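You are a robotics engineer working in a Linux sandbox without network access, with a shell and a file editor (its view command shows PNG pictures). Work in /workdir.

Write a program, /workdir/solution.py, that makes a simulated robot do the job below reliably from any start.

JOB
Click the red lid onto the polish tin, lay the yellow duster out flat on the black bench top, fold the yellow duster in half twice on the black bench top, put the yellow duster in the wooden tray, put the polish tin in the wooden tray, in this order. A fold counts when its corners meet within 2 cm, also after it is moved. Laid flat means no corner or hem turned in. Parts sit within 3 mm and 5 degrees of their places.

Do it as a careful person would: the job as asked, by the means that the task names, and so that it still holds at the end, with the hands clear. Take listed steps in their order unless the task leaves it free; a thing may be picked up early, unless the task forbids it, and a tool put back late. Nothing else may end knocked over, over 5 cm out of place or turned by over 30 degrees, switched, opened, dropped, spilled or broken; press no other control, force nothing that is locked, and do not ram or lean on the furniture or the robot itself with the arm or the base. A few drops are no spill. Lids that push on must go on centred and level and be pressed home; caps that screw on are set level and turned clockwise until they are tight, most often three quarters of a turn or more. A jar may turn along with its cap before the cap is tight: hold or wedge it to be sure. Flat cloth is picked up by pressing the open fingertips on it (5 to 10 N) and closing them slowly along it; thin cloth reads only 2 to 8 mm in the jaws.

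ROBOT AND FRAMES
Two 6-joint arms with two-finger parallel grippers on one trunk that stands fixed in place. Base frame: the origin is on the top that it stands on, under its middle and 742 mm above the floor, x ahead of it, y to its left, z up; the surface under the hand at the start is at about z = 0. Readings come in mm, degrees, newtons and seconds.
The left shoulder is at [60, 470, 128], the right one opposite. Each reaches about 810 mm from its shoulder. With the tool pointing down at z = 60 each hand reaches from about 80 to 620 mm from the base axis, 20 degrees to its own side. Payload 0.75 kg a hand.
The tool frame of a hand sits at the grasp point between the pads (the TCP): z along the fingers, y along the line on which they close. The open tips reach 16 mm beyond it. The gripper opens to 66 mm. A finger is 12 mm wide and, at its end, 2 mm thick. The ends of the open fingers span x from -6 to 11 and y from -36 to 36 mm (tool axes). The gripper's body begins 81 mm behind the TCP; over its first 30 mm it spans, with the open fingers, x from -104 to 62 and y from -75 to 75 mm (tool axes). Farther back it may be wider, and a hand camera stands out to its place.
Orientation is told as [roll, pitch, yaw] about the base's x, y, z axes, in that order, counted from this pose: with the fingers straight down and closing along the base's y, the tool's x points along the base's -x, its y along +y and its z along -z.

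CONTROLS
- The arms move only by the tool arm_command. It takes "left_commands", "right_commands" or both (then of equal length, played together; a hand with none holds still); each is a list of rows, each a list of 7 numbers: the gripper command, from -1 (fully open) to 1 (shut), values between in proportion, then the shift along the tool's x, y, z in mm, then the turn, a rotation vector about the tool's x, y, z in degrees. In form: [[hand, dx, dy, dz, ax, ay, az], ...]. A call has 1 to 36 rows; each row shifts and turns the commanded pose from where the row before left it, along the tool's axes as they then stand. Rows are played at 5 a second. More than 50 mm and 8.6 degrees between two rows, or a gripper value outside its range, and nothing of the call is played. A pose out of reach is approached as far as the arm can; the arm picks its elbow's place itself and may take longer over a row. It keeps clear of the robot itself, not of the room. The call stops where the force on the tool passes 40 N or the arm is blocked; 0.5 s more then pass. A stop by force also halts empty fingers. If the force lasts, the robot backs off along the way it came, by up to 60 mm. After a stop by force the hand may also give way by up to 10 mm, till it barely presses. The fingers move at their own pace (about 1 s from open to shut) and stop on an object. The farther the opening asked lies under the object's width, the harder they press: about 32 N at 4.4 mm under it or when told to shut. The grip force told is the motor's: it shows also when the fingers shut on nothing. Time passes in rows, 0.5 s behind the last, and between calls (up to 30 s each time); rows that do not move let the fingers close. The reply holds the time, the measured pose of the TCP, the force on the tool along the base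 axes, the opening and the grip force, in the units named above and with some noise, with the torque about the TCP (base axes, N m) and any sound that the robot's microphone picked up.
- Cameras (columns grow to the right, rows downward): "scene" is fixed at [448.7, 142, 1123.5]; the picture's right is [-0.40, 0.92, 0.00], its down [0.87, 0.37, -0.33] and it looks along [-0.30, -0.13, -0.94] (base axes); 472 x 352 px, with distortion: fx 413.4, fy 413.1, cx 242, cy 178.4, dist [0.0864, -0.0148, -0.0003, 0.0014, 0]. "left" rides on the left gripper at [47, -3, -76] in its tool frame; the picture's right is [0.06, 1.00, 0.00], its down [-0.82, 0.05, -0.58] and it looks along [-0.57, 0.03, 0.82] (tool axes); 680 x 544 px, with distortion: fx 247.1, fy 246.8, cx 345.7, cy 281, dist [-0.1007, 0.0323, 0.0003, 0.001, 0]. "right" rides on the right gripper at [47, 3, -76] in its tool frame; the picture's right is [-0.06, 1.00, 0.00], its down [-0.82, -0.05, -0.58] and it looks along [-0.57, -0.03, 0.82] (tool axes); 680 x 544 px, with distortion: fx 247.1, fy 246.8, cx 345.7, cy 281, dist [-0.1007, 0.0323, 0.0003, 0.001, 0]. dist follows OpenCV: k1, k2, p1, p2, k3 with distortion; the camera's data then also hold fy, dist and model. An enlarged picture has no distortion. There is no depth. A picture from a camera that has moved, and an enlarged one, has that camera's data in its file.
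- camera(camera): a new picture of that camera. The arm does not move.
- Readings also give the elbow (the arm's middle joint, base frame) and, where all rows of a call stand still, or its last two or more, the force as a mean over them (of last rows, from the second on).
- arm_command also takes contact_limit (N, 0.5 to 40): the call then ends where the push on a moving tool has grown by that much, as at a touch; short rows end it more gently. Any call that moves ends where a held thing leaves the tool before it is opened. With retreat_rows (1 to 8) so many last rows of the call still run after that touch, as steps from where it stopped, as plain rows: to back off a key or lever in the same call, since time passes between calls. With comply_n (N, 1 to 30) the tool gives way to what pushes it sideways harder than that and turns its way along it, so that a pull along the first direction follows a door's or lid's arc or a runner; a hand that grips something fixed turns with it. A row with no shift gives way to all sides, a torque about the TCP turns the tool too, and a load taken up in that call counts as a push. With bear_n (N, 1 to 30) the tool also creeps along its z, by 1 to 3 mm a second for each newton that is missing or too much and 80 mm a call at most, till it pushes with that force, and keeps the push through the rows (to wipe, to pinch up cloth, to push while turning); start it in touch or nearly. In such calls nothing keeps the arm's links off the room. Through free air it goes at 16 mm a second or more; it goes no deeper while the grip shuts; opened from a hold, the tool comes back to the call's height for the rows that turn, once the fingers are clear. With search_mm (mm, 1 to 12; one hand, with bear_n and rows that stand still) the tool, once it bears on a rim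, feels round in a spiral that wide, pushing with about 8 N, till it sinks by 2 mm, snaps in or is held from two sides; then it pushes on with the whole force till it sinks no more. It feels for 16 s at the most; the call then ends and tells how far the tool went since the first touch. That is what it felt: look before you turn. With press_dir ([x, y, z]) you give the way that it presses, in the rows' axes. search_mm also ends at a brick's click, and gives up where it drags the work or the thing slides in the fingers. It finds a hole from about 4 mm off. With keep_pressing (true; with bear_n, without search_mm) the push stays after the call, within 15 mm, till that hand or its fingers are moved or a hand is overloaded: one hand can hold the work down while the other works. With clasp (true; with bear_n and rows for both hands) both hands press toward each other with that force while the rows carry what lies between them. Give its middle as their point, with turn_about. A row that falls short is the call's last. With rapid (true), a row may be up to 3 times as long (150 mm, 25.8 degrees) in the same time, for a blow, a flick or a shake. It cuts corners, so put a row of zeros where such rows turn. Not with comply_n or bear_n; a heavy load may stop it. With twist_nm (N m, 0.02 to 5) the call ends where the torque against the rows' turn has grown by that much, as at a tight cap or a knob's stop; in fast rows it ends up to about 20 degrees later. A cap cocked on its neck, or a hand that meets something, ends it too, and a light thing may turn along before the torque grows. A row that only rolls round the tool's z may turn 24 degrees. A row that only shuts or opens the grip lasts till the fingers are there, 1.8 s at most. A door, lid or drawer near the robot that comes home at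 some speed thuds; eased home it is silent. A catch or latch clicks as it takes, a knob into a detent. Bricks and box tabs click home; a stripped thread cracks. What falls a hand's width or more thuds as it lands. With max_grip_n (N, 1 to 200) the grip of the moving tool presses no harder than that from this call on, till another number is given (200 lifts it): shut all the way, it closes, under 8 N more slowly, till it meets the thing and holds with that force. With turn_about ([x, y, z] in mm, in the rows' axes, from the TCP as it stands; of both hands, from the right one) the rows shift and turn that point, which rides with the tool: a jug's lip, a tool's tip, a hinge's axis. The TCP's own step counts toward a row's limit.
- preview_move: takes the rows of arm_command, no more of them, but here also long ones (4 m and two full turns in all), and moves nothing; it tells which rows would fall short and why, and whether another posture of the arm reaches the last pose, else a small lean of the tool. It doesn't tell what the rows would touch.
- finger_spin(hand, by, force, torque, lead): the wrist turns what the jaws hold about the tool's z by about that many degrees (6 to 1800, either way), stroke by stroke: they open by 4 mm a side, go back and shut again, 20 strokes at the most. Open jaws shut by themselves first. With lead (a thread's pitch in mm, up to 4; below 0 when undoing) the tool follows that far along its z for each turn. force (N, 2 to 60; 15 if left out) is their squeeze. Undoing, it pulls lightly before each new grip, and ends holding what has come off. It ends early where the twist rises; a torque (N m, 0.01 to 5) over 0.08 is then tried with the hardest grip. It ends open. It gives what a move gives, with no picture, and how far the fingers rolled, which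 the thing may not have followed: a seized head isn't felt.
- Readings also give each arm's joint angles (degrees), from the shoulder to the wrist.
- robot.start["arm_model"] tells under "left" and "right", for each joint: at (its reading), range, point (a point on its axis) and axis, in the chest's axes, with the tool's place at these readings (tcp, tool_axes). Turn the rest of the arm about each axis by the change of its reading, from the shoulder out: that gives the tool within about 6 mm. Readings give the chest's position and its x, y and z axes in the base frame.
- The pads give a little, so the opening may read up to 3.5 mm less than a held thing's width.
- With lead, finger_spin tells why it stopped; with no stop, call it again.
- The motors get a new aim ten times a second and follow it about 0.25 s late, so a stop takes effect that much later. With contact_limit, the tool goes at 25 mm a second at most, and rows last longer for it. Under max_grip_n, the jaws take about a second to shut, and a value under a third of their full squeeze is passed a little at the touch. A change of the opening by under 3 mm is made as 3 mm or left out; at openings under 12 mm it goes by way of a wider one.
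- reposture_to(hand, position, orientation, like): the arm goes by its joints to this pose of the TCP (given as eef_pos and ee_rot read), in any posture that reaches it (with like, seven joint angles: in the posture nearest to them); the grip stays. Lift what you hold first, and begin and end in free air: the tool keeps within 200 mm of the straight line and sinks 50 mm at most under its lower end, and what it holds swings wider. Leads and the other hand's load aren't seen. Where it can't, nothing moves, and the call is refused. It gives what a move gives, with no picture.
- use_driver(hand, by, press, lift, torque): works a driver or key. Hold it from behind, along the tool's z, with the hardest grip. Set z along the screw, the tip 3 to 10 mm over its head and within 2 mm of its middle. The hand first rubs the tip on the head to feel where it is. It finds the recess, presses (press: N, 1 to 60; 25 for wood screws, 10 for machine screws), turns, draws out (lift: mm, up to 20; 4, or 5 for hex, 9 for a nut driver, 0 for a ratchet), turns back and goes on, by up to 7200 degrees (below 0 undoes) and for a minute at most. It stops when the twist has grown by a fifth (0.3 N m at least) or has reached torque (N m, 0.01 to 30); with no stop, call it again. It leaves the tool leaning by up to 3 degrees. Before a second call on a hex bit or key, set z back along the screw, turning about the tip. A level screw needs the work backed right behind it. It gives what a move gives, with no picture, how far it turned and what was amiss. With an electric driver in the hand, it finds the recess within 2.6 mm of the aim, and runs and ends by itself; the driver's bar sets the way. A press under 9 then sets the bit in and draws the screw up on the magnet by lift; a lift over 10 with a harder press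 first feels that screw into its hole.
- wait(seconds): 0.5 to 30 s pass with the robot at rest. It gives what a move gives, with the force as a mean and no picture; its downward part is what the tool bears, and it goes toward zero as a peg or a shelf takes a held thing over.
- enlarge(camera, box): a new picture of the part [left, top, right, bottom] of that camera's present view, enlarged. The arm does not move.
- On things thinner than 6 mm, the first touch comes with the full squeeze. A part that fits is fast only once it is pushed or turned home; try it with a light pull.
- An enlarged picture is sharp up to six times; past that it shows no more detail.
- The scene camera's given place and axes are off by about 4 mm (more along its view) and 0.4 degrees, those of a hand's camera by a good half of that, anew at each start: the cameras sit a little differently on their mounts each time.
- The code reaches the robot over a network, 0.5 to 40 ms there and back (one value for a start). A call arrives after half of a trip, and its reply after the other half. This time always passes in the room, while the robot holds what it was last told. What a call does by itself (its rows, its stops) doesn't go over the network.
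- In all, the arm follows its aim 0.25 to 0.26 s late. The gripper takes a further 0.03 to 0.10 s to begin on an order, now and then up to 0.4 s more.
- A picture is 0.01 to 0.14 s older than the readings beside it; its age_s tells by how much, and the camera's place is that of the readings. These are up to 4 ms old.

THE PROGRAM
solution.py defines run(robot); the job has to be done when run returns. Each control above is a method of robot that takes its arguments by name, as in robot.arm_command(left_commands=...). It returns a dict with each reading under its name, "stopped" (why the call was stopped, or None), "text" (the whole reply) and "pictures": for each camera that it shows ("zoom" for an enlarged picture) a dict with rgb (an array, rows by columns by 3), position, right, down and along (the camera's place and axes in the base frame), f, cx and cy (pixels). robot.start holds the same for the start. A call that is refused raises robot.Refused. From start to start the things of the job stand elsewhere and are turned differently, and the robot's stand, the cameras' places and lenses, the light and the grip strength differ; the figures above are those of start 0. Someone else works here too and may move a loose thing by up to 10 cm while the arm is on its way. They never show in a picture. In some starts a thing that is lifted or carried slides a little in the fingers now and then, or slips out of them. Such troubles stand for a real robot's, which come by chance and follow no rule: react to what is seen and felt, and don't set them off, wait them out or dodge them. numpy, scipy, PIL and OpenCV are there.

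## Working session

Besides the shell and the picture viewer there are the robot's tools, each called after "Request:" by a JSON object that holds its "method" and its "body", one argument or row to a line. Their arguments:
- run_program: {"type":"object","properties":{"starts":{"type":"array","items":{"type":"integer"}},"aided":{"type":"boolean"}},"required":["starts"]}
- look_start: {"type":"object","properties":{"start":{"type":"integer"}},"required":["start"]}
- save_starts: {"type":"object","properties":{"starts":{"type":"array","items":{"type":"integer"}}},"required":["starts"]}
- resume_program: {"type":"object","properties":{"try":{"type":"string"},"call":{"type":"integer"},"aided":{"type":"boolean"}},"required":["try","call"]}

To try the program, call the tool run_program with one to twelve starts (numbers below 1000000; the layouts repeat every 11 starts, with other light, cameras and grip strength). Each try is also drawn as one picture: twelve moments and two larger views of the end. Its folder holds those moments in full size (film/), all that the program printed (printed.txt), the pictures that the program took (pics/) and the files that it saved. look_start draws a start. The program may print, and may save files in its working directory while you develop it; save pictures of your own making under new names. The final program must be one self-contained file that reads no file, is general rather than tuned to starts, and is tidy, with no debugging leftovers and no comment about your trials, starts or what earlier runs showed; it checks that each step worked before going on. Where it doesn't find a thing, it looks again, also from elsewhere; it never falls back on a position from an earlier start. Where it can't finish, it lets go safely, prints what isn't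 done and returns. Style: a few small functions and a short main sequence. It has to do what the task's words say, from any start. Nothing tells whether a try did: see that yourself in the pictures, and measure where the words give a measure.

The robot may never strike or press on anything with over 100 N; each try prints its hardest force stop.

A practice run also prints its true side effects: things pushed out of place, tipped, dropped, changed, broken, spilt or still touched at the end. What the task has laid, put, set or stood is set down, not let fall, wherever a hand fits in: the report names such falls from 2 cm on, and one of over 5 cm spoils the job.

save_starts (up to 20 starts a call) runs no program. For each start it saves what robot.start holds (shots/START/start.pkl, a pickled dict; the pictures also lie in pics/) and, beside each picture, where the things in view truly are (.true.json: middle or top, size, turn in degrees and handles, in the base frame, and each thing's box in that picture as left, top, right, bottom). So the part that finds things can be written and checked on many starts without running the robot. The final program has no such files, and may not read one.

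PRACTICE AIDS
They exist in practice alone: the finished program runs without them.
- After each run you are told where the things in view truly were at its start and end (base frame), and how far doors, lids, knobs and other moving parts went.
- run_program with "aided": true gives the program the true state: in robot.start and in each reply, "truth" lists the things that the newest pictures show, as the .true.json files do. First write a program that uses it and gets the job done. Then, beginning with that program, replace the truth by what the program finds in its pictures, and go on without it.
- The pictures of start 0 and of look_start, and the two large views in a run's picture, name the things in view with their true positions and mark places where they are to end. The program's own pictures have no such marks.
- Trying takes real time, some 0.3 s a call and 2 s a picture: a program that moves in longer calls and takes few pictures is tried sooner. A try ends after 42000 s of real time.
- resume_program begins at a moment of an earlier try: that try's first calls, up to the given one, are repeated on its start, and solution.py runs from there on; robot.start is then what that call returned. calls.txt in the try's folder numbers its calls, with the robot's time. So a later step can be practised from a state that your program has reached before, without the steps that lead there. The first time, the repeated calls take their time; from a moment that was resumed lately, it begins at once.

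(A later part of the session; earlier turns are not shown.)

```bash
cd /workdir; ls; ls src dev; wc -l src/*.py; cat build.sh
```

```text
__pycache__
build.sh
dev
old
pics
runs
shots
solution.py
src
start0
v
dev:
ba.py
caltest.py
camerr.py
devlib.py
e1.py
e10.py
e11.py
e12.py
e13.py
e14.py
e15.py
e16.py
e17.py
e2.py
e3.py
e4.py
e5.py
e6.py
e7.py
e8.py
e9.py
fake.py
fit.py
fr.py
lab.py
lab2.py
lab3.py
lib0.py
mont.py
o1.py
o2.py
o3.py
o4.py
o5.py
o6.py
o7.py
seq.py
t1.py

src:
a_geometry.py
b_calib.py
c_rig.py
d_setup.py
e_find.py
f_tin.py
g_cloth.py
g_shape.py
h_handle.py
i_flatten.py
j_fold.py
  240 src/a_geometry.py
  124 src/b_calib.py
  140 src/c_rig.py
   63 src/d_setup.py
   94 src/e_find.py
  147 src/f_tin.py
  183 src/g_cloth.py
  105 src/g_shape.py
  133 src/h_handle.py
  110 src/i_flatten.py
   52 src/j_fold.py
 1391 total
#!/bin/bash
cd /workdir; cat src/[a-y]_*.py dev/devlib.py "$@" > solution.py; python3 -m py_compile solution.py
```

```bash
cd /workdir; cat src/a_geometry.py src/b_calib.py
```

```text
"""Close the polish tin, lay the duster out, fold it twice and put both in the tray.

Lengths are in mm, angles in degrees and places in the base frame, with the bench top at z = 0.
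A pose is a pair (point, rotation matrix) of a hand's tool.
"""
from collections import namedtuple

import cv2
import numpy as np
from scipy.ndimage import gaussian_filter1d, maximum_filter1d
from scipy.optimize import least_squares
from scipy.spatial.transform import Rotation

HANDS = ("left", "right")
SHOULDER = {"left": np.array([60.0, 470, 128]), "right": np.array([60.0, -470, 128])}
UPPER_ARM, FOREARM, TOOL = np.array([60.0, 0, 300]), np.array([0.0, 0, 300]), 200.0
JOINT_LOW, JOINT_HIGH = (-165, -95, 36, -165, -95, -160), (165, 66, 168, 165, 118, 160)
X, Y, Z = np.eye(3)
FINGERS_DOWN = np.diag([-1.0, 1, -1])
FLANGE = np.array([[0.0, 0, 1], [0, 1, 0], [-1, 0, 0]])
TIP = 16.0  # the fingertips reach this far beyond the tool point
WIDEST = 66.0
BODY = np.array([(x, y, z) for x in (-104, -62, -20, 20, 62) for y in (-75, -38, 0, 38, 75) for z in (-81, -130)], float)


class Trouble(Exception):
    """A step cannot be finished."""


# ---------------------------------------------------------------- geometry

def vec(*values):
    return np.array(values, float)


def norm(v):
    return np.linalg.norm(v, axis=-1)


def unit(v):
    return v / norm(v)[..., None]


def at(point, z):
    """The point's place on the bench, at height z."""
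    return vec(point[0], point[1], z)


def turn(rotation_vector):
    return cv2.Rodrigues(np.radians(np.asarray(rotation_vector, float)))[0]


def turn_between(a, b):
    """Rotation vector from orientation a to b, in the axes of a."""
    return Rotation.from_matrix(a.T @ b).as_rotvec(degrees=True)


def bearing(v):
    return np.degrees(np.arctan2(v[1], v[0]))


def heading(angle):
    return turn(angle * Z) @ X


def wrap(angle):
    return (angle + 180) % 360 - 180


def aim(yaw, tilt=0.0, toward=None):
    """Fingers down with the camera looking along `yaw`, then leaned to point `toward` a bearing."""
    toward = yaw if toward is None else toward
    return turn(-tilt * heading(toward + 90)) @ turn(yaw * Z) @ FINGERS_DOWN


def outward(hand, point):
    return bearing(at(point, 0) - SHOULDER[hand])


def other(hand):
    return "left" if hand == "right" else "right"


def forward(hand, q):
    """Tool pose for the six joint angles."""
    waist = turn(q[0] * Z)
    fore = waist @ turn((q[1] + q[2]) * Y)
    wrist = SHOULDER[hand] + waist @ turn(q[1] * Y) @ UPPER_ARM + fore @ FOREARM
    rot = fore @ turn(-90 * Y) @ turn(q[3] * X) @ turn(q[4] * Y) @ turn(q[5] * X) @ FLANGE
    return wrist + TOOL * rot[:, 2], rot


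def inverse(hand, point, rot, roll=0.0):
    """Joint angles for a tool pose, in the wrist posture whose forearm roll is nearest to `roll`."""
    wrist = point - TOOL * rot[:, 2] - SHOULDER[hand]
    reach, upper, lower = norm(wrist[:2]), norm(UPPER_ARM), norm(FOREARM)
    spread = (upper ** 2 + wrist @ wrist - lower ** 2) / (2 * upper * norm(wrist))
    lean = np.arctan2(reach, wrist[2]) - np.arccos(np.clip(spread, -1, 1))
    fore = np.degrees(np.arctan2(reach - upper * np.sin(lean), wrist[2] - upper * np.cos(lean)))
    shoulder = np.degrees(lean - np.arctan2(UPPER_ARM[0], UPPER_ARM[2]))
    w = (turn(bearing(wrist) * Z) @ turn((fore - 90) * Y)).T @ rot @ FLANGE.T
    a, c = np.degrees(np.arctan2(w[1, 0], -w[2, 0])), np.degrees(np.arctan2(w[0, 1], w[0, 2]))
    b = np.degrees(np.arccos(np.clip(w[0, 0], -1, 1)))
    if abs(wrap(a - roll)) > 90:
        a, b, c = wrap(a + 180), -b, wrap(c + 180)
    return vec(bearing(wrist), shoulder, fore - shoulder, a, b, c)


def reachable(hand, point, rot):
    q = inverse(hand, point, rot)
    return bool(np.all(q > JOINT_LOW) and np.all(q < JOINT_HIGH))


def fingertips(pose):
    return pose[0] + TIP * pose[1][:, 2]


def tipped(tip, rot):
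    return tip - TIP * rot[:, 2], rot


def touching(spot, rot):
    """The pose in which the lowest part of the fingertips is at a spot."""
    lean = at(rot[:, 2], 0)
    return tipped(spot + 18 * lean + 12 * norm(lean) * Z, rot)


def backed(pose, way):
    return pose[0] - way * pose[1][:, 2], pose[1]


def raised(pose, way):
    return pose[0] + way * Z, pose[1]


def has_room(point, rot, fence=None):
    """Whether the gripper's body is clear of the leaning trunk, and in front of a plane (point, normal) if one is given."""
    body = point + BODY @ rot.T
    clear = norm(body[:, :2] + np.outer(0.24 * (body[:, 2] - 50), X[:2])).min() > 32
    return clear and (fence is None or ((body - fence[0]) @ fence[1]).min() > 5)


def reaching(hand, spot, yaw, towards=(), leans=range(0, 80, 4), fence=None, tilt=np.zeros(3)):
    """The pose that touches a spot, leaned toward one of the bearings no more than the arm needs; None if there is none."""
    for lean in leans:
        for toward in (towards or [outward(hand, spot)])[:None if lean else 1]:
            pose = touching(spot, turn(tilt) @ aim(yaw, lean, toward))
            if has_room(*pose, fence) and reachable(hand, *pose):
                return pose
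    return None


# ---------------------------------------------------------------- pictures

def lens(picture):
    matrix = np.array([[picture["f"], 0, picture["cx"]], [0, picture.get("fy", picture["f"]), picture["cy"]], [0, 0, 1]])
    return matrix, np.asarray(picture.get("dist", np.zeros(5)), float)


def camera_axes(picture):
    return np.column_stack([picture["right"], picture["down"], picture["along"]])


def placed(picture, position, axes):
    return {**picture, "position": position, "right": axes[:, 0], "down": axes[:, 1], "along": axes[:, 2]}


def project(picture, points):
    """Pixels of points; those beside or behind the camera fall far outside the picture."""
    local = (np.reshape(points, (-1, 3)) - picture["position"]) @ camera_axes(picture)
    matrix, (k1, k2, p1, p2, k3) = lens(picture)
    ahead = local[:, 2] > 0.4 * norm(local)
    x, y = (local[:, :2] / np.where(ahead, local[:, 2], 1)[:, None]).T
    r2 = x * x + y * y
    k = 1 + r2 * (k1 + r2 * (k2 + r2 * k3))
    bent = np.column_stack([x * k + 2 * p1 * x * y + p2 * (r2 + 2 * x * x), y * k + p1 * (r2 + 2 * y * y) + 2 * p2 * x * y])
    return np.where(ahead[:, None], bent * matrix.diagonal()[:2] + matrix[:2, 2], -1e4)


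def rays(picture, pixels):
    pixels = np.reshape(pixels, (-1, 1, 2)).astype(float)
    flat = cv2.undistortPointsIter(pixels, *lens(picture), None, None, (3, 40, 1e-6))[:, 0]
    return unit(np.column_stack([flat, np.ones(len(flat))]) @ camera_axes(picture).T)


def on_level(picture, pixels, z=0.0):
    """Where the pixels' rays meet the level plane at height z."""
    ways = rays(picture, pixels)
    return picture["position"] + ways * ((z - picture["position"][2]) / np.minimum(ways[:, 2:], -1e-3))


class Map:
    """A square grid on the bench, into which pictures are drawn as seen from straight above."""

    def __init__(self, middle, half, step):
        self.origin, self.step = np.asarray(middle[:2]) - half, step
        self.size = int(2 * half / step)
        self.places = self.place(np.stack(np.meshgrid(range(self.size), range(self.size)), -1))

    def place(self, cells, z=0.0):
        flat = self.origin + np.asarray(cells, float) * self.step
        return np.concatenate([flat, np.full_like(flat[..., :1], z)], -1)

    def cell(self, points):
        return (np.asarray(points)[..., :2] - self.origin) / self.step

    def draw(self, picture, *layers, z=0.0):
        pixels = project(picture, self.places + z * Z).reshape(self.size, self.size, 2).astype(np.float32)
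        return [cv2.remap(layer, pixels, None, cv2.INTER_LINEAR) for layer in layers]


def blur(image, sigma):
    return cv2.GaussianBlur(np.asarray(image, np.float32), (0, 0), sigma)


def disc(radius):
    return cv2.getStructuringElement(cv2.MORPH_ELLIPSE, (2 * int(radius) + 1,) * 2)


def patches(mask, least=1):
    """The connected parts of a mask with at least so many pixels, the largest first."""
    count, labels, stats, _ = cv2.connectedComponentsWithStats(mask.astype(np.uint8))
    return [labels == i for i in sorted(range(1, count), key=lambda i: -stats[i, 4]) if stats[i, 4] >= least]


def outline(mask):
    contours = cv2.findContours(mask.astype(np.uint8), cv2.RETR_EXTERNAL, cv2.CHAIN_APPROX_NONE)[0]
    return max(contours, key=len)[:, 0].astype(float)


def past_fingers(picture):
    """Mask of the pixels that the open fingers leave free; all of them for the scene camera."""
    height, width = picture["rgb"].shape[:2]
    if picture["camera"] == "scene":
        return np.ones((height, width), np.uint8)
    rim = [(-1.8, -1.6), (1.8, -1.6), (1.8, -0.12), (1.1, -0.1), (0.3, -0.31), (0.24, -0.08), (0.55, 0.82), (0.68, 1.3),
           (-0.68, 1.3), (-0.57, 0.82), (-0.24, -0.08), (-0.29, -0.31), (-1.15, -0.14), (-1.8, -0.15)]
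    matrix = lens(picture)[0]
    return cv2.fillPoly(np.zeros((height, width), np.uint8), [np.int32(rim * matrix.diagonal()[:2] + matrix[:2, 2])], 1)


# ---------------------------------------------------------------- calibration

class Calibration:
    """What lies between the readings and the truth: joint zeros, sag, arm bases and camera mounts."""

    ARM = vec(1.5, 1, 1.5, 4, 3, 2, 0.5, 0.5, 0.5, 10, 10, 10, 0.5, 0.5, 1.5, 1.5, 1.5, 0.2, 0.2, 0.2)
    SCENE = vec(4, 4, 6, 0.4, 0.4, 0.4)
    COUNT = 2 * len(ARM) + len(SCENE)

    def __init__(self, values=None):
        self.values = np.zeros(self.COUNT) if values is None else values
        left, right, scene = np.split(self.values * np.r_[self.ARM, self.ARM, self.SCENE], [len(self.ARM), 2 * len(self.ARM)])
        self.arm = {hand: np.split(errors, [6, 9, 12, 14]) for hand, errors in zip(HANDS, (left, right))}
        self.mount = {"scene": scene, **{hand: self.arm[hand][4] for hand in HANDS}}

    def joint_error(self, hand, q):
        zeros, sag = self.arm[hand][:2]
        upper, fore, tool = np.sin(np.radians([q[1] + 11, q[1] + q[2], q[1] + q[2] + q[4]]))
        return zeros + vec(0, sag[0] * (upper + fore), sag[1] * fore, 0, sag[2] * tool, 0)

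    def true_pose(self, hand, q):
        """Where the tool is when its joints read q."""
        point, rot = forward(hand, q + self.joint_error(hand, q))
        shift, lean = self.arm[hand][2], turn([*self.arm[hand][3], 0])
        return SHOULDER[hand] + shift + lean @ (point - SHOULDER[hand]), lean @ rot

    def joints_for(self, hand, point, rot, roll=0.0):
        """What the joints must read for the tool to be at this pose."""
        shift, lean = self.arm[hand][2], turn([*self.arm[hand][3], 0])
        q = inverse(hand, SHOULDER[hand] + lean.T @ (point - shift - SHOULDER[hand]), lean.T @ rot, roll)
        return q - self.joint_error(hand, q)

    def correct(self, picture):
        """The picture with its camera's true place and axes."""
        camera, (position, axes) = picture["camera"], picture["mount"]
        position, axes = position + self.mount[camera][:3], turn(self.mount[camera][3:]) @ axes
        if camera == "scene":
            return placed(picture, position, axes)
        point, rot = self.true_pose(camera, picture["joints"])
        return placed(picture, point + rot @ position, rot @ axes)


def bench_grain(picture, grid):
    """The bench top's faint scratches and smudges on the grid, and the mask of where they show."""
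    rgb = blur(picture["rgb"], 0.7)
    top = rgb.max(2)
    plain = (top - rgb.min(2) < 0.4 * top + 4) & (top > 12) & (top < 170)
    shade, seen = grid.draw(picture, np.log(rgb.mean(2) + 5), plain * np.float32(past_fingers(picture)))
    sharp = norm(grid.places - picture["position"]) ** 2 < 3.5 * picture["position"][2] * picture["f"]
    smooth = cv2.morphologyEx(shade, cv2.MORPH_GRADIENT, disc(2)) < 0.3
    parts = patches(cv2.erode(np.uint8((seen > 0.99) & sharp & smooth), disc(2)), 1500)
    mask = np.float32(sum(parts, np.zeros(shade.shape)))

    def mean(image, sigma):
        return blur(image * mask, sigma) / (blur(mask, sigma) + 1e-6)

    grain = (mean(shade, 0.9) - mean(shade, 5)) * mask
    return np.clip(grain / np.sqrt(mean(grain ** 2, 10) + 0.004 ** 2), -3, 3), mask


def match_grain(first, second, search, half=16):
    """Rows (x1, y1, x2, y2) of grid cells that show the same spot in two views."""
    (grain, mask), (target, target_mask) = first, second
    size = (2 * half + 1,) * 2
    shared = (cv2.blur(mask, size) > 0.85) & (cv2.blur(target_mask, size) > 0.5)
    energy = np.pad(cv2.boxFilter(target ** 2, -1, size, normalize=False), search + half) + 100
    grain, target, pairs = np.pad(grain, search + half), np.pad(target, search + half), []
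    for y, x in np.argwhere(shared[::16, ::16]) * 16 + search + half:
        patch = grain[y - half:y + half + 1, x - half:x + half + 1]
        window = target[y - half - search:y + half + search + 1, x - half - search:x + half + search + 1]
        score = cv2.matchTemplate(window, patch, cv2.TM_CCORR)
        score /= np.sqrt((patch ** 2).sum() * energy[y - search:y + search + 1, x - search:x + search + 1] + 1e-6)
        v, u = np.unravel_index(score.argmax(), score.shape)
        if score[v, u] > 0.4 and 0 < min(u, v) and max(u, v) < 2 * search:
            fine = [(a - c) / (2 * (a - 2 * b + c)) for a, b, c in (score[v, u - 1:u + 2], score[v - 1:v + 2, u])]
            pairs.append(vec(x, y, x + u - search + fine[0], y + v - search + fine[1]) - search - half)
    if len(pairs) >= 6:
        pairs = np.array(pairs)
        warp, good = cv2.estimateAffine2D(pairs[:, :2].copy(), pairs[:, 2:].copy(), ransacReprojThreshold=2.5)
        if warp is not None and good.sum() >= 6 and np.abs(warp[:, :2] - np.eye(2)).max() < 0.3:
            return pairs[good[:, 0] > 0]
    return np.zeros((0, 4))


def shared_spots(pictures, grid, search):
    """For each spot of the bench that two pictures share: both their numbers and rays (camera axes)."""
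    grains = [bench_grain(picture, grid) for picture in pictures]
    numbers, ways = [np.zeros((0, 2), int)], [np.zeros((0, 2, 3))]
    for i, j in zip(*np.triu_indices(len(pictures), 1)):
        pairs = match_grain(grains[i], grains[j], search)
        pairs = pairs[::1 + len(pairs) // 40]
        numbers.append(np.tile((i, j), (len(pairs), 1)))
        ways.append(np.stack([(grid.place(cells) - pictures[k]["position"]) @ camera_axes(pictures[k])
                              for k, cells in ((i, pairs[:, :2]), (j, pairs[:, 2:]))], 1))
    return np.concatenate(numbers), np.concatenate(ways)


def fit_calibration(pictures, middle):
    """The calibration under which all pictures agree on the bench, and how many spots each camera shares."""
    calibration, grid = Calibration(), Map(middle, 330, 1.5)
    heights = vec(*(picture["position"][2] for picture in pictures))
    postures = [(picture["camera"], picture["joints"]) for picture in pictures if picture["camera"] in HANDS]
    read = np.array([forward(*posture)[0] for posture in postures])

    def gaps(trial):
        views = [trial.correct(picture) for picture in pictures]
        origin = np.array([view["position"] for view in views])[numbers]
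        way = np.einsum("nkij,nkj->nki", np.array([camera_axes(view) for view in views])[numbers], ways)
        spot = origin[..., :2] - way[..., :2] * origin[..., 2:] / way[..., 2:]
        return (spot[:, 0] - spot[:, 1]) * (heights[numbers] / origin[..., 2]).mean(1, keepdims=True)

    def misfit(values, scale):
        trial = Calibration(values)
        gap = gaps(trial)
        drift = np.array([trial.true_pose(*posture)[0] for posture in postures]) - read
        return np.r_[(0.5 * gap / np.sqrt(1 + norm(gap)[:, None] / scale)).ravel(), drift.ravel() / 10, values]

    for search in (44, 24, 8):
        numbers, ways = shared_spots([calibration.correct(picture) for picture in pictures], grid, search)
        calibration = Calibration(least_squares(misfit, calibration.values, args=(search / 16,), max_nfev=12).x)
    agreeing = [pictures[k]["camera"] for k in numbers[norm(gaps(calibration)) < 2].ravel()]
    return calibration, {camera: agreeing.count(camera) for camera in (*HANDS, "scene")}
```

```bash
cd /workdir; cat src/c_rig.py src/d_setup.py src/e_find.py
```

```text
# ---------------------------------------------------------------- the robot

def row(a, b, opening):
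    """The row of an arm command that leads from pose a to pose b."""
    return [round(float(v), 4) for v in (1 - 2 * opening / WIDEST, *a[1].T @ (b[0] - a[0]), *turn_between(a[1], b[1]))]


class Rig:
    """The two arms and three cameras, moved and read in true coordinates."""

    PLAY = vec(0.33, 0.46, 0.42, 0.15, 0.12, 0.25)  # how far friction keeps each joint behind its command

    def __init__(self, robot):
        self.robot, self.reading, self.calibration = robot, dict(robot.start), Calibration()
        self.command, self.heard = {hand: self.joints(hand) for hand in HANDS}, ""
        self.opening = {hand: WIDEST if self.width(hand) > 60 else 0.0 for hand in HANDS}
        self.scene = self.tagged("scene", robot.start["pictures"].get("scene") or robot.camera(camera="scene")["pictures"]["scene"])

    def read_pose(self, hand):
        rot = Rotation.from_euler("xyz", self.reading[hand + "_ee_rot"], degrees=True).as_matrix() @ FINGERS_DOWN
        return vec(*self.reading[hand + "_eef_pos"]), rot

    def joints(self, hand):
        roll = self.reading[hand + "_joint angles"][4] * (-1 if hand == "left" else 1)
        return inverse(hand, *self.read_pose(hand), roll)

    def pose(self, hand):
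        return self.calibration.true_pose(hand, self.joints(hand))

    def width(self, hand):
        return self.reading[hand + "_gripper_width"]

    def tagged(self, camera, picture):
        point, rot = (np.zeros(3), np.eye(3)) if camera == "scene" else self.read_pose(camera)
        mount = rot.T @ (picture["position"] - point), rot.T @ camera_axes(picture)
        joints = None if camera == "scene" else self.joints(camera)
        return self.calibration.correct({**picture, "camera": camera, "mount": mount, "joints": joints})

    def look(self, camera):
        reply = self.robot.camera(camera=camera)
        self.reading.update(reply)
        picture = self.tagged(camera, reply["pictures"][camera])
        if camera == "scene":
            self.scene = picture
        return picture

    def look_at(self, middle, half):
        """The scene camera's enlarged picture of a square of the bench."""
        scene = self.calibration.correct(self.scene)
        pixels = project(scene, [middle + half * heading(angle) for angle in range(0, 360, 45)])
        size = vec(*scene["rgb"].shape[1::-1])
        low = np.clip(pixels.min(0), 0, size - 24)
        box = [int(v) for v in (*low, *np.clip(pixels.max(0), low + 24, size))]
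        return self.tagged("scene", self.robot.enlarge(camera="scene", box=box)["pictures"]["zoom"])

    def play(self, tracks, rest=0, **options):
        """Send each hand along its track of (joint angles, opening), one entry a row. True if nothing stopped it."""
        rows, ends = {}, {}
        for hand, track in tracks.items():
            before, rows[hand] = self.joints(hand), []
            lag, pose = self.command[hand] - before, forward(hand, self.command[hand])
            for q, opening in track:
                lag, before = np.clip(lag + 5 * wrap(q - before), -self.PLAY, self.PLAY), q
                last, pose = pose, forward(hand, q + lag)
                rows[hand].append(row(last, pose, opening))
            rows[hand] += [row(pose, pose, track[-1][1])] * rest
            ends[hand], self.opening[hand] = before + lag, track[-1][1]
        finished = self.send(rows, **options)
        for hand in tracks:
            lag = np.clip(wrap(ends[hand] - self.joints(hand)), -self.PLAY, self.PLAY)
            self.command[hand] = self.joints(hand) + lag * finished
        return finished

    def send(self, rows, **options):
        steps = np.concatenate(list(rows.values()))
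        if norm(steps[:, 1:4]).max() > 49.5 or norm(steps[:, 4:]).max() > 8.5:
            options["rapid"] = True
        for first in range(0, len(next(iter(rows.values()))), 36):
            self.reading.update(self.robot.arm_command(**{hand + "_commands": r[first:first + 36] for hand, r in rows.items()}, **options))
            self.heard += " ".join(line for line in self.reading["text"].splitlines() if line.startswith("heard"))
            if self.reading["stopped"]:
                return False
        return True

    def move(self, paths, pace=45.0, ease=False, rest=0, **options):
        """Move hands together in straight lines through their poses, at `pace` mm a row. A third entry sets the opening."""
        now = {hand: (*self.pose(hand), self.opening[hand]) for hand in paths}
        tracks = {hand: [(self.joints(hand), None)] for hand in paths}
        for goals in zip(*paths.values()):
            goals = {hand: (*goal, now[hand][2])[:3] for hand, goal in zip(paths, goals)}
            twist = {hand: turn_between(now[hand][1], goals[hand][1]) for hand in paths}
            length = max(max(norm(goals[hand][0] - now[hand][0]) / pace, norm(twist[hand]) / max(pace / 4, 6)) for hand in paths)
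            shares = np.linspace(0, 1, int(np.ceil(length * (1.3 if ease else 1) + 1e-6)) + 1)[1:]
            for share in shares - np.sin(2 * np.pi * shares) / 10 if ease else shares:
                for hand, (point, rot, _) in now.items():
                    pose = point + share * (goals[hand][0] - point), rot @ turn(share * twist[hand])
                    tracks[hand].append((self.calibration.joints_for(hand, *pose, tracks[hand][-1][0][3]), goals[hand][2]))
            now = goals
        return self.play({hand: track[1:] for hand, track in tracks.items()}, rest, **options)

    def swing(self, goals, pace=70.0, rest=0):
        """Move hands together to their poses by turning each joint evenly, for long ways through free air."""
        starts = {hand: self.joints(hand) for hand in goals}
        ends = {hand: self.calibration.joints_for(hand, *goal[:2]) for hand, goal in goals.items()}
        length = 1.0
        for hand in goals:
            poses = [forward(hand, q) for q in np.linspace(starts[hand], ends[hand], 9)]
            for (a, rot_a), (b, rot_b) in zip(poses, poses[1:]):
                length = max(length, 8 * norm(b - a) / pace, 32 * norm(turn_between(rot_a, rot_b)) / pace)
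        shares = np.linspace(0, 1, int(np.ceil(length)) + 2)[1:]
        shares -= np.sin(2 * np.pi * shares) / 16
        return self.play({hand: [(starts[hand] + share * (ends[hand] - starts[hand]), (*goal, self.opening[hand])[2]) for share in shares]
                          for hand, goal in goals.items()}, rest)

    def settle(self, goals, within=2.0, tries=3):
        """Correct the hands' poses till they are within so many mm of their goals. True if they are."""
        for left in range(tries, -1, -1):
            off = {hand: [goal] for hand, goal in goals.items() if norm(self.pose(hand)[0] - goal[0]) > within}
            if not off or not left:
                return not off
            self.move(off)

    def nudge(self, paths, **options):
        """Move hands by the steps between their poses, one a row: for hands that press on something and lag their command."""
        rows = {}
        for hand, path in paths.items():
            read = [forward(hand, self.calibration.joints_for(hand, *pose, self.joints(hand)[3])) for pose in path]
            rows[hand] = [row(a, b, self.opening[hand]) for a, b in zip(read, read[1:])]
        self.send(rows, **options)
        self.command.update({hand: self.joints(hand) for hand in paths})

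    def grip(self, hands, opening, rows=1, **options):
        """Set the fingers' opening and stand still for so many rows."""
        self.opening.update({hand: opening for hand in hands})
        self.send({hand: [[1 - 2 * opening / WIDEST] + [0] * 6] * rows for hand in hands}, **options)

    def lift(self, hands, way=24):
        """Take hands that have been pressing straight up."""
        self.nudge({hand: [raised(self.pose(hand), z) for z in np.linspace(0, way, 4)] for hand in hands})


# ---------------------------------------------------------------- getting ready

def side(hand):
    return 1 if hand == "left" else -1


def parked(hand):
    return vec(280, 490 * side(hand), 220), aim(0), WIDEST


def rise(rig, height=130.0):
    """Bring hands that are low straight up."""
    low = {hand: [(at(point, height), rot)] for hand in HANDS for point, rot in [rig.pose(hand)] if point[2] < height - 30}
    for hand, [(point, rot)] in low.items():
        if not reachable(hand, point, rot):
            low[hand] = [(point - 50 * heading(outward(hand, point)), rot)]
    if low:
        rig.move(low)


def park(rig, rest=0):
    rise(rig)
    away = {hand: parked(hand) for hand in HANDS if norm(rig.pose(hand)[0] - parked(hand)[0]) > 20 or rig.opening[hand] < WIDEST}
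    if away:
        rig.swing(away, rest=rest)


def tour(rig):
    """Pictures of the free part of the bench, from many postures and with all cameras."""
    s = side(rig.near)
    stops = {rig.near: [(300, 320, 230, 0, 0, 0), (260, 220, 150, -70, 0, 0), (290, 80, 150, -60, 0, 0), (260, 60, 280, 0, 25, 0),
                        (210, 130, 160, 0, 45, 0), (230, 170, 170, 30, 35, 70), (240, 200, 150, 70, 0, 0), (280, 260, 200, 20, -20, 20)],
             rig.far: [(270, -60, 250, 0, 10, 0), (260, 0, 150, -60, 0, 0), (250, 20, 170, -20, 35, -50), (250, 130, 150, 0, 40, 0),
                       (250, 60, 280, 20, 35, 0), (250, 20, 150, 60, 10, 0), (290, -20, 190, 30, 30, 50)]}
    pictures = [rig.look_at(vec(x, y * s, 0), 130) for x, y in ((250, 30), (250, 250), (120, 150))]
    for hand in stops:
        for x, y, z, yaw, tilt, toward in stops[hand]:
            point = vec(x, y * s, z)
            rig.swing({hand: (point, aim(outward(hand, point) - s * yaw, tilt, outward(hand, point) - s * toward))}, rest=2)
            pictures.append(rig.look(hand))
        rig.swing({hand: parked(hand)})
    return pictures


def calibrate(rig):
    pictures = []
    for _ in range(2):
        pictures += tour(rig)
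        rig.calibration, shared = fit_calibration(pictures, vec(220, 130 * side(rig.near)))
        if min(shared.values()) > 100:
            return
    raise Trouble("the cameras do not agree on where the bench is")


def get_ready(rig):
    """The duster is worked on beside the tray: the hand on that side is the near one, the hand on the tray's side the far one."""
    park(rig, rest=2)
    tray, _ = search(rig, find_tray, "tray")
    rig.near, rig.far = HANDS if tray[1] < 0 else HANDS[::-1]
    park(rig)
    calibrate(rig)


# ---------------------------------------------------------------- finding things

def coloured(picture, hues, saturations, darkest):
    """Mask of a colour, ending where the colour has faded by half."""
    hue, saturation, value = cv2.split(cv2.cvtColor(blur(picture["rgb"], 0.8) / 255, cv2.COLOR_RGB2HSV))
    mask = (hues[0] < wrap(hue)) & (wrap(hue) < hues[1]) & (saturations[0] < saturation) & (saturation <= saturations[1]) & (value > darkest)
    strength = saturation * value * mask
    inner = cv2.erode(np.uint8(mask), disc(2)) > 0
    return inner | (strength > 0.5 * cv2.dilate(strength, disc(2)))


RED, WAX, YELLOW, WOOD = ((-18, 10), (0.3, 1), 0.1), ((20, 56), (0.33, 1), 0.16), ((26, 60), (0.56, 1), 0.16), ((22, 52), (0.2, 0.62), 0.42)
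Round = namedtuple("Round", "name colour radius low top")  # the coloured part, a disc from height `low` to `top`
LID, TIN = Round("red lid", RED, 28.3, 1, 12.5), Round("polish tin", WAX, 23.3, 34, 35)
CLOSED_TIN = Round("closed tin", RED, 28.3, 27, 38.5)
LOOSE_LID = Round("lid on the tin", RED, 28.3, 33, 44)
HELD_LID_RADIUS = 27.9
TRAY = vec(320, 240)


def fit_round(picture, pixels, thing):
    """Middle and radius of the upright disc with this outline, and the share of the outline that fits it."""
    upper, lower = (on_level(picture, pixels, z)[:, :2] for z in (thing.top, thing.low))
    grain = norm(at(upper.mean(0), thing.top) - picture["position"]) / picture["f"]

    def misfit(circle):
        share = np.clip(((circle[:2] - upper) * (lower - upper)).sum(1) / (norm(lower - upper) ** 2 + 1e-9), 0, 1)
        return norm(upper + share[:, None] * (lower - upper) - circle[:2]) - circle[2] + grain / 2

    fit = least_squares(misfit, [*upper.mean(0), thing.radius], loss="cauchy", f_scale=grain)
    return at(fit.x, thing.top), fit.x[2], np.mean(np.abs(fit.fun) < 0.5 + grain)


def find_round(picture, thing, slack=0.18, least=0.7):
    """The middle of the thing's top and its radius, if the picture shows it whole."""
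    found = []
    for patch in patches(cv2.morphologyEx(np.uint8(coloured(picture, *thing.colour)), cv2.MORPH_OPEN, disc(1)), 50):
        pixels = outline(patch)
        spread = np.ptp(on_level(picture, pixels, thing.top), axis=0)[:2] / (2 * thing.radius)
        if 0.6 < spread.min() and spread.max() < 1.6:
            middle, radius, share = fit_round(picture, pixels, thing)
            around = project(picture, [middle + 2 * thing.radius * heading(angle) for angle in range(0, 360, 15)])
            bright = cv2.remap(picture["rgb"].max(2), np.float32(around)[None], None, cv2.INTER_NEAREST)
            if abs(radius / thing.radius - 1) < slack and share > least and np.median(bright) < 140 and -230 < middle[0] < 560:
                found.append((share, middle, radius))
    return max(found, key=lambda entry: entry[0])[1:] if found else None


def find_tray(picture):
    """The middle of the tray and the bearing of its length."""
    grid = Map((200, 0), 600, 4)
    wood, dark = grid.draw(picture, np.float32(coloured(picture, *WOOD)), np.float32(picture["rgb"].max(2) < 110), z=20)
    offsets = np.abs(np.stack([Map((0, 0), 242, 4).places @ turn(angle * Z) for angle in range(0, 180, 2)])[..., :2]) - TRAY / 2
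    best = 0.55, None
    for angle, beyond in zip(range(0, 180, 2), offsets.max(-1)):
        inside, around = np.float32(beyond < 0), np.float32((beyond > 6) & (beyond < 30))
        score = cv2.filter2D(wood, -1, inside / inside.sum()) * np.sqrt(np.abs(cv2.filter2D(dark, -1, around / around.sum())))
        if score.max() > best[0]:
            best = score.max(), (grid.place(np.unravel_index(score.argmax(), score.shape)[::-1]) + vec(2, 2, 0), angle)
    return best[1]


def find_duster(picture, z=3.0):
    """The outline of the duster, as points on the level z."""
    for patch in patches(cv2.morphologyEx(np.uint8(coloured(picture, *YELLOW)), cv2.MORPH_OPEN, disc(1)), 100)[:3]:
        points = on_level(picture, outline(patch), z)
        if 3500 < area(points) < 130000 and -260 < points[:, 0].mean() < 580:
            return points
    return None


def area(points):
    return cv2.contourArea(np.float32(points[:, :2]))


def depth(points, spot):
    """How far a spot lies inside an outline."""
    return cv2.pointPolygonTest(np.float32(points[:, :2]), (float(spot[0]), float(spot[1])), True)


def search(rig, finder, what):
    """What the finder makes of the first picture that shows it: from the scene camera, then from the hands, moved about."""
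    for x, y, yaw in ((None,) * 3, (250, 170, 0), (130, 560, 0), (330, 330, 90), (120, 200, -90)):
        if x is not None:
            rise(rig)
            points = {hand: vec(x, y * side(hand), 260) for hand in HANDS}
            rig.swing({hand: (point, aim(outward(hand, point) + yaw * side(hand))) for hand, point in points.items()}, rest=3)
        for camera in ("scene", *HANDS):
            found = finder(rig.look(camera))
            if found is not None:
                return found
    raise Trouble(f"the {what} is nowhere to be seen")
```

```bash
cd /workdir; cat src/f_tin.py src/g_shape.py
```

```text
# ---------------------------------------------------------------- the tin

def facing(hand, point):
    return aim(outward(hand, point))


def sight(rig, hand, thing, place=None):
    """Hover over a round thing till the hand's camera has it right below. The middle of its top."""
    for _ in range(6):
        if place is None:
            park(rig)
            place = search(rig, lambda picture: find_round(picture, thing), thing.name)[0]
        hover = at(place, thing.top + 60), facing(hand, place), WIDEST
        if norm(rig.pose(hand)[0] - hover[0]) > 90:
            rise(rig)
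            rig.swing({hand: (at(place, 130), *hover[1:])})
        rig.move({hand: [hover]}, pace=25, ease=True, rest=2)
        found = find_round(rig.look(hand), thing, 0.1, 0.6)
        if found and norm(found[0] - place) < 15:
            return found[0]
        place = found and found[0]
    raise Trouble(f"the {thing.name} cannot be made out from above")


def holds_round(rig, hand):
    return 50 < rig.width(hand) < 61


def take(rig, hand, thing, height, place=None):
    """Close the fingers round a thing, their tips at this height. The middle of its top."""
    for _ in range(4):
        place = sight(rig, hand, thing, place)
        above, down = [tipped(at(place, z), facing(hand, place)) for z in (thing.top + 8, height)]
        rig.move({hand: [above]}, pace=20, ease=True)
        rig.settle({hand: above}, 1.5, 5)
        rig.move({hand: [down]}, pace=8)
        if rig.settle({hand: down}, 2.5, 2):
            rig.grip([hand], 0)
            if holds_round(rig, hand):
                return place
            rig.grip([hand], WIDEST)
    raise Trouble(f"the {thing.name} cannot be grasped")


def carry(rig, hand, goal, height):
    """Lift what the hand holds till the fingertips are at `height`, and take it over to a place. True if it is still held."""
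    point, rot = rig.pose(hand)
    lifted = at(point, height + TIP)
    rig.move({hand: [(lifted, rot)]}, pace=15)
    if holds_round(rig, hand):
        rig.move({hand: [tipped(at(spot, height), facing(hand, spot)) for spot in np.linspace(lifted, goal, 4)[1:]]}, pace=30, rest=2)
    return holds_round(rig, hand)


def set_down(rig, hand, spot):
    """Lower what the hand holds till the fingertips are at a spot, and let go."""
    rig.move({hand: [tipped(spot, facing(hand, spot))]}, pace=8, ease=True)
    rig.grip([hand], WIDEST)
    rise(rig)


def lid_in_hand(rig, hand, picture, held):
    """The middle of the held lid's top in the tool's axes, starting from a guess."""
    point, rot = rig.pose(hand)
    top = (point + rot @ held)[2]
    found = find_round(picture, LID._replace(low=top - 11.5, top=top), least=0.5)
    if found is None:
        return held
    return rot.T @ (picture["position"] + (found[0] - picture["position"]) * HELD_LID_RADIUS / found[1] - point)


def seat_lid(rig, hand, tin, held):
    """Lower the held lid onto the tin. True if it went over the neck rather than landing on the rim."""
    rot = facing(hand, tin)
    high, over, entering, down = [(at(tin, top) - rot @ held, rot) for top in (64, 53, 46.5, 41.5)]
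    rig.move({hand: [high, over]}, pace=18)
    rig.settle({hand: over}, 0.9, 8)
    rig.move({hand: [entering]}, pace=3)
    rig.move({hand: [down]}, pace=3)
    return holds_round(rig, hand) and rig.pose(hand)[0][2] < down[0][2] + 2.1


def lay_lid_aside(rig, hand, tin):
    """Put the held lid on the bench beside the tin."""
    spot = tin + 110 * unit(at(vec(260, 300 * side(hand), 0) - tin, 0))
    if carry(rig, hand, spot, 55):
        set_down(rig, hand, at(spot, 2))


def put_lid_on(rig, hand, miss):
    """Take the lid and set it on the tin; where that fails, try again so far off the middle. True if it sits there."""
    tin = sight(rig, hand, TIN)
    lid = take(rig, hand, LID, 3.0)
    point, rot = rig.pose(hand)
    held = rot.T @ (lid - point) * vec(1, 0, 1)
    offsets = [0 * miss, miss, -miss]
    for _ in range(6):
        if not offsets or not carry(rig, hand, tin + 56 * heading(outward(hand, tin)), 62):
            break
        picture = rig.look(hand)
        found = find_round(picture, TIN)
        expected, tin = tin, (found or search(rig, lambda view: find_round(view, TIN), TIN.name))[0]
        if found and norm(tin - expected) < 8 and seat_lid(rig, hand, tin + offsets.pop(0), lid_in_hand(rig, hand, picture, held)):
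            rig.grip([hand], WIDEST)
            return True
    if holds_round(rig, hand):
        lay_lid_aside(rig, hand, tin)
    return False


def clicked(rig):
    return "snap" in rig.heard or "click" in rig.heard


def press_lid(rig, hand):
    """Press on the middle of the lid with the shut fingers, unless it sits askew. True if it clicked."""
    lid = sight(rig, hand, CLOSED_TIN, at(rig.pose(hand)[0], CLOSED_TIN.top))
    over = *tipped(lid + 6 * Z, facing(hand, lid)), 0.0
    rig.move({hand: [(*raised(over, 15), 0.0)]}, pace=10, rest=2)
    rig.settle({hand: over}, 2)
    for force in (5, 14, 22, 30):
        rig.grip([hand], 0, 5, bear_n=force)
        if clicked(rig) or fingertips(rig.pose(hand))[2] > lid[2] + 5.5:
            break
    rig.lift([hand], 60)
    return clicked(rig)


def close_tin(rig):
    hand, rig.heard = rig.near, ""
    for attempt in range(6):
        if put_lid_on(rig, hand, 1.6 * heading(67 * attempt)):
            if press_lid(rig, hand) or press_lid(rig, hand):
                return
            lay_lid_aside(rig, hand, take(rig, hand, LOOSE_LID, 35.0, at(rig.pose(hand)[0], LOOSE_LID.top)))
    raise Trouble("the lid has not clicked")


def move_tin(rig, hand, goal, lift):
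    """Stand the closed tin at a place, lifting it by so much on the way."""
    for _ in range(4):
        take(rig, hand, CLOSED_TIN, 16.0)
        if carry(rig, hand, goal, 16 + lift):
            return set_down(rig, hand, goal + 15 * Z)
    raise Trouble("the tin keeps slipping out")


# ---------------------------------------------------------------- the duster's shape

SIDE = 314.0  # the duster's side
Edge = namedtuple("Edge", "worth a b length")  # a stretch of the outline, counter-clockwise from a to b


def evened(points):
    """An outline made counter-clockwise and smooth, with a point every 2 mm."""
    points = gaussian_filter1d(points[::1 if cv2.contourArea(np.float32(points[:, :2]), True) > 0 else -1], 1.0, axis=0, mode="wrap")
    way = np.r_[0, np.cumsum(norm(np.diff(points, axis=0)))]
    return np.column_stack([np.interp(np.arange(0, way[-1], 2), way, column) for column in (points * vec(1, 1, 0)).T])


def survey(rig, z=3.0):
    """With the hands out of the way, the duster's outline."""
    park(rig, rest=2)
    rough = search(rig, lambda picture: find_duster(picture, z), "duster")
    middle, radius = cv2.minEnclosingCircle(np.float32(rough[:, :2]))
    points = find_duster(rig.look_at(at(middle, 0), radius + 35), z)
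    return evened(rough if points is None or area(points) < 0.6 * area(rough) else points)


def undisturbed(rig):
    """Whether the scene camera shows no duster where its last picture showed bare bench."""
    before = rig.scene
    bare = cv2.erode(np.uint8((before["rgb"].max(2) < 140) & ~coloured(before, *YELLOW)), disc(2)) > 0
    return (coloured(rig.look("scene"), *YELLOW) & bare).sum() < 40


def cover(points):
    """The share of the whole duster's area that an outline holds."""
    return area(points) / SIDE ** 2


def bends(points, reach):
    """How far the outline turns at each point, seen over so many mm to either side."""
    before, after = points - np.roll(points, reach // 2, 0), np.roll(points, -reach // 2, 0) - points
    return wrap(bearing(after.T) - bearing(before.T))


def kinks(points):
    """The numbers of the points at which the outline turns, and how much each looks like a corner of the duster."""
    bend = bends(points, 16)
    found = np.flatnonzero((np.abs(bend) == maximum_filter1d(np.abs(bend), 13, mode="wrap")) & (np.abs(bend) > 22))
    legs = np.minimum(*(norm(points[np.roll(found, step)] - points[found]) for step in (1, -1)))
    square = np.clip((26 - np.abs(bends(points, 40)[found] - 85)) / 20, 0, 1)
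    return found, square * np.clip((bend[found] - 55) / 15, 0, 1) * np.clip(legs / 80, 0.4, 1)


def edge_between(points, ends, likeness):
    """The stretch between two points of the outline, worth the more the longer it is and the more its ends look like corners."""
    a, b = points[list(ends)]
    length = norm(b - a)
    if length > SIDE + 12:
        a, b = (a, a + (b - a) * 290 / length) if likeness[0] > likeness[1] else (b + (a - b) * 290 / length, b)
        likeness, length = [max(likeness), 0], 290
    whole = min(likeness) > 0.5 and length > SIDE - 20
    return Edge(length * (0.15 + sum(likeness)), a, b, min(length + 10, SIDE - 3) if whole else length)


def hems(points):
    """The unbroken stretches of the outline that two hands can take."""
    found, likeness = kinks(points)
    edges = [edge_between(points, found[[k - 1, k]], likeness[[k - 1, k]]) for k in range(len(found))]
    return [edge for edge in edges if edge.length > 150 and depth(points, (edge.a + edge.b) / 2) < 0.08 * edge.length]


def chords(points):
    """The stretches between neighbouring tips of the outline that two hands can take."""
    found, likeness = kinks(points)
    tips = np.flatnonzero([depth(cv2.convexHull(np.float32(points[:, :2]))[:, 0], points[k]) < 8 for k in found])
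    pairs = [tips[[k - gap, k]] for gap in (1, 2) for k in range(len(tips)) if gap < len(tips)]
    edges = [edge_between(points, found[pair], likeness[pair]) for pair in pairs]
    return [edge._replace(worth=edge.worth / 2) for edge in edges if edge.length > 190 and depth(points, (edge.a + edge.b) / 2) < 25]


def frame(points):
    """The corners of the smallest rectangle round an outline."""
    return np.column_stack([cv2.boxPoints(cv2.minAreaRect(np.float32(points[:, :2]))), np.zeros(4)])


def corners(points):
    """The four points of a roughly rectangular outline that reach farthest into the corners of its frame."""
    box = frame(points)
    ways = unit(box - np.roll(box, 1, 0)) + unit(box - np.roll(box, -1, 0))
    return points[(points @ ways.T).argmax(0)]


def sides(quad):
    return norm(quad - np.roll(quad, 1, 0))


def is_flat(points):
    """Whether the outline is the whole square, with no corner or hem missing."""
    quad = corners(points)
    sharp = bends(points, 24)[[norm(points - corner).argmin() for corner in quad]]
    return cover(points) > 0.96 and sides(quad).min() > SIDE - 14 and sharp.min() > 68


def is_folded(points, length, width):
    """Whether the outline fills a rectangle no larger than well met corners make it."""
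    short, long = np.sort(sides(frame(points))[:2])
    return short < width + 12 and long < length + 13 and area(points) > 0.92 * length * width
```

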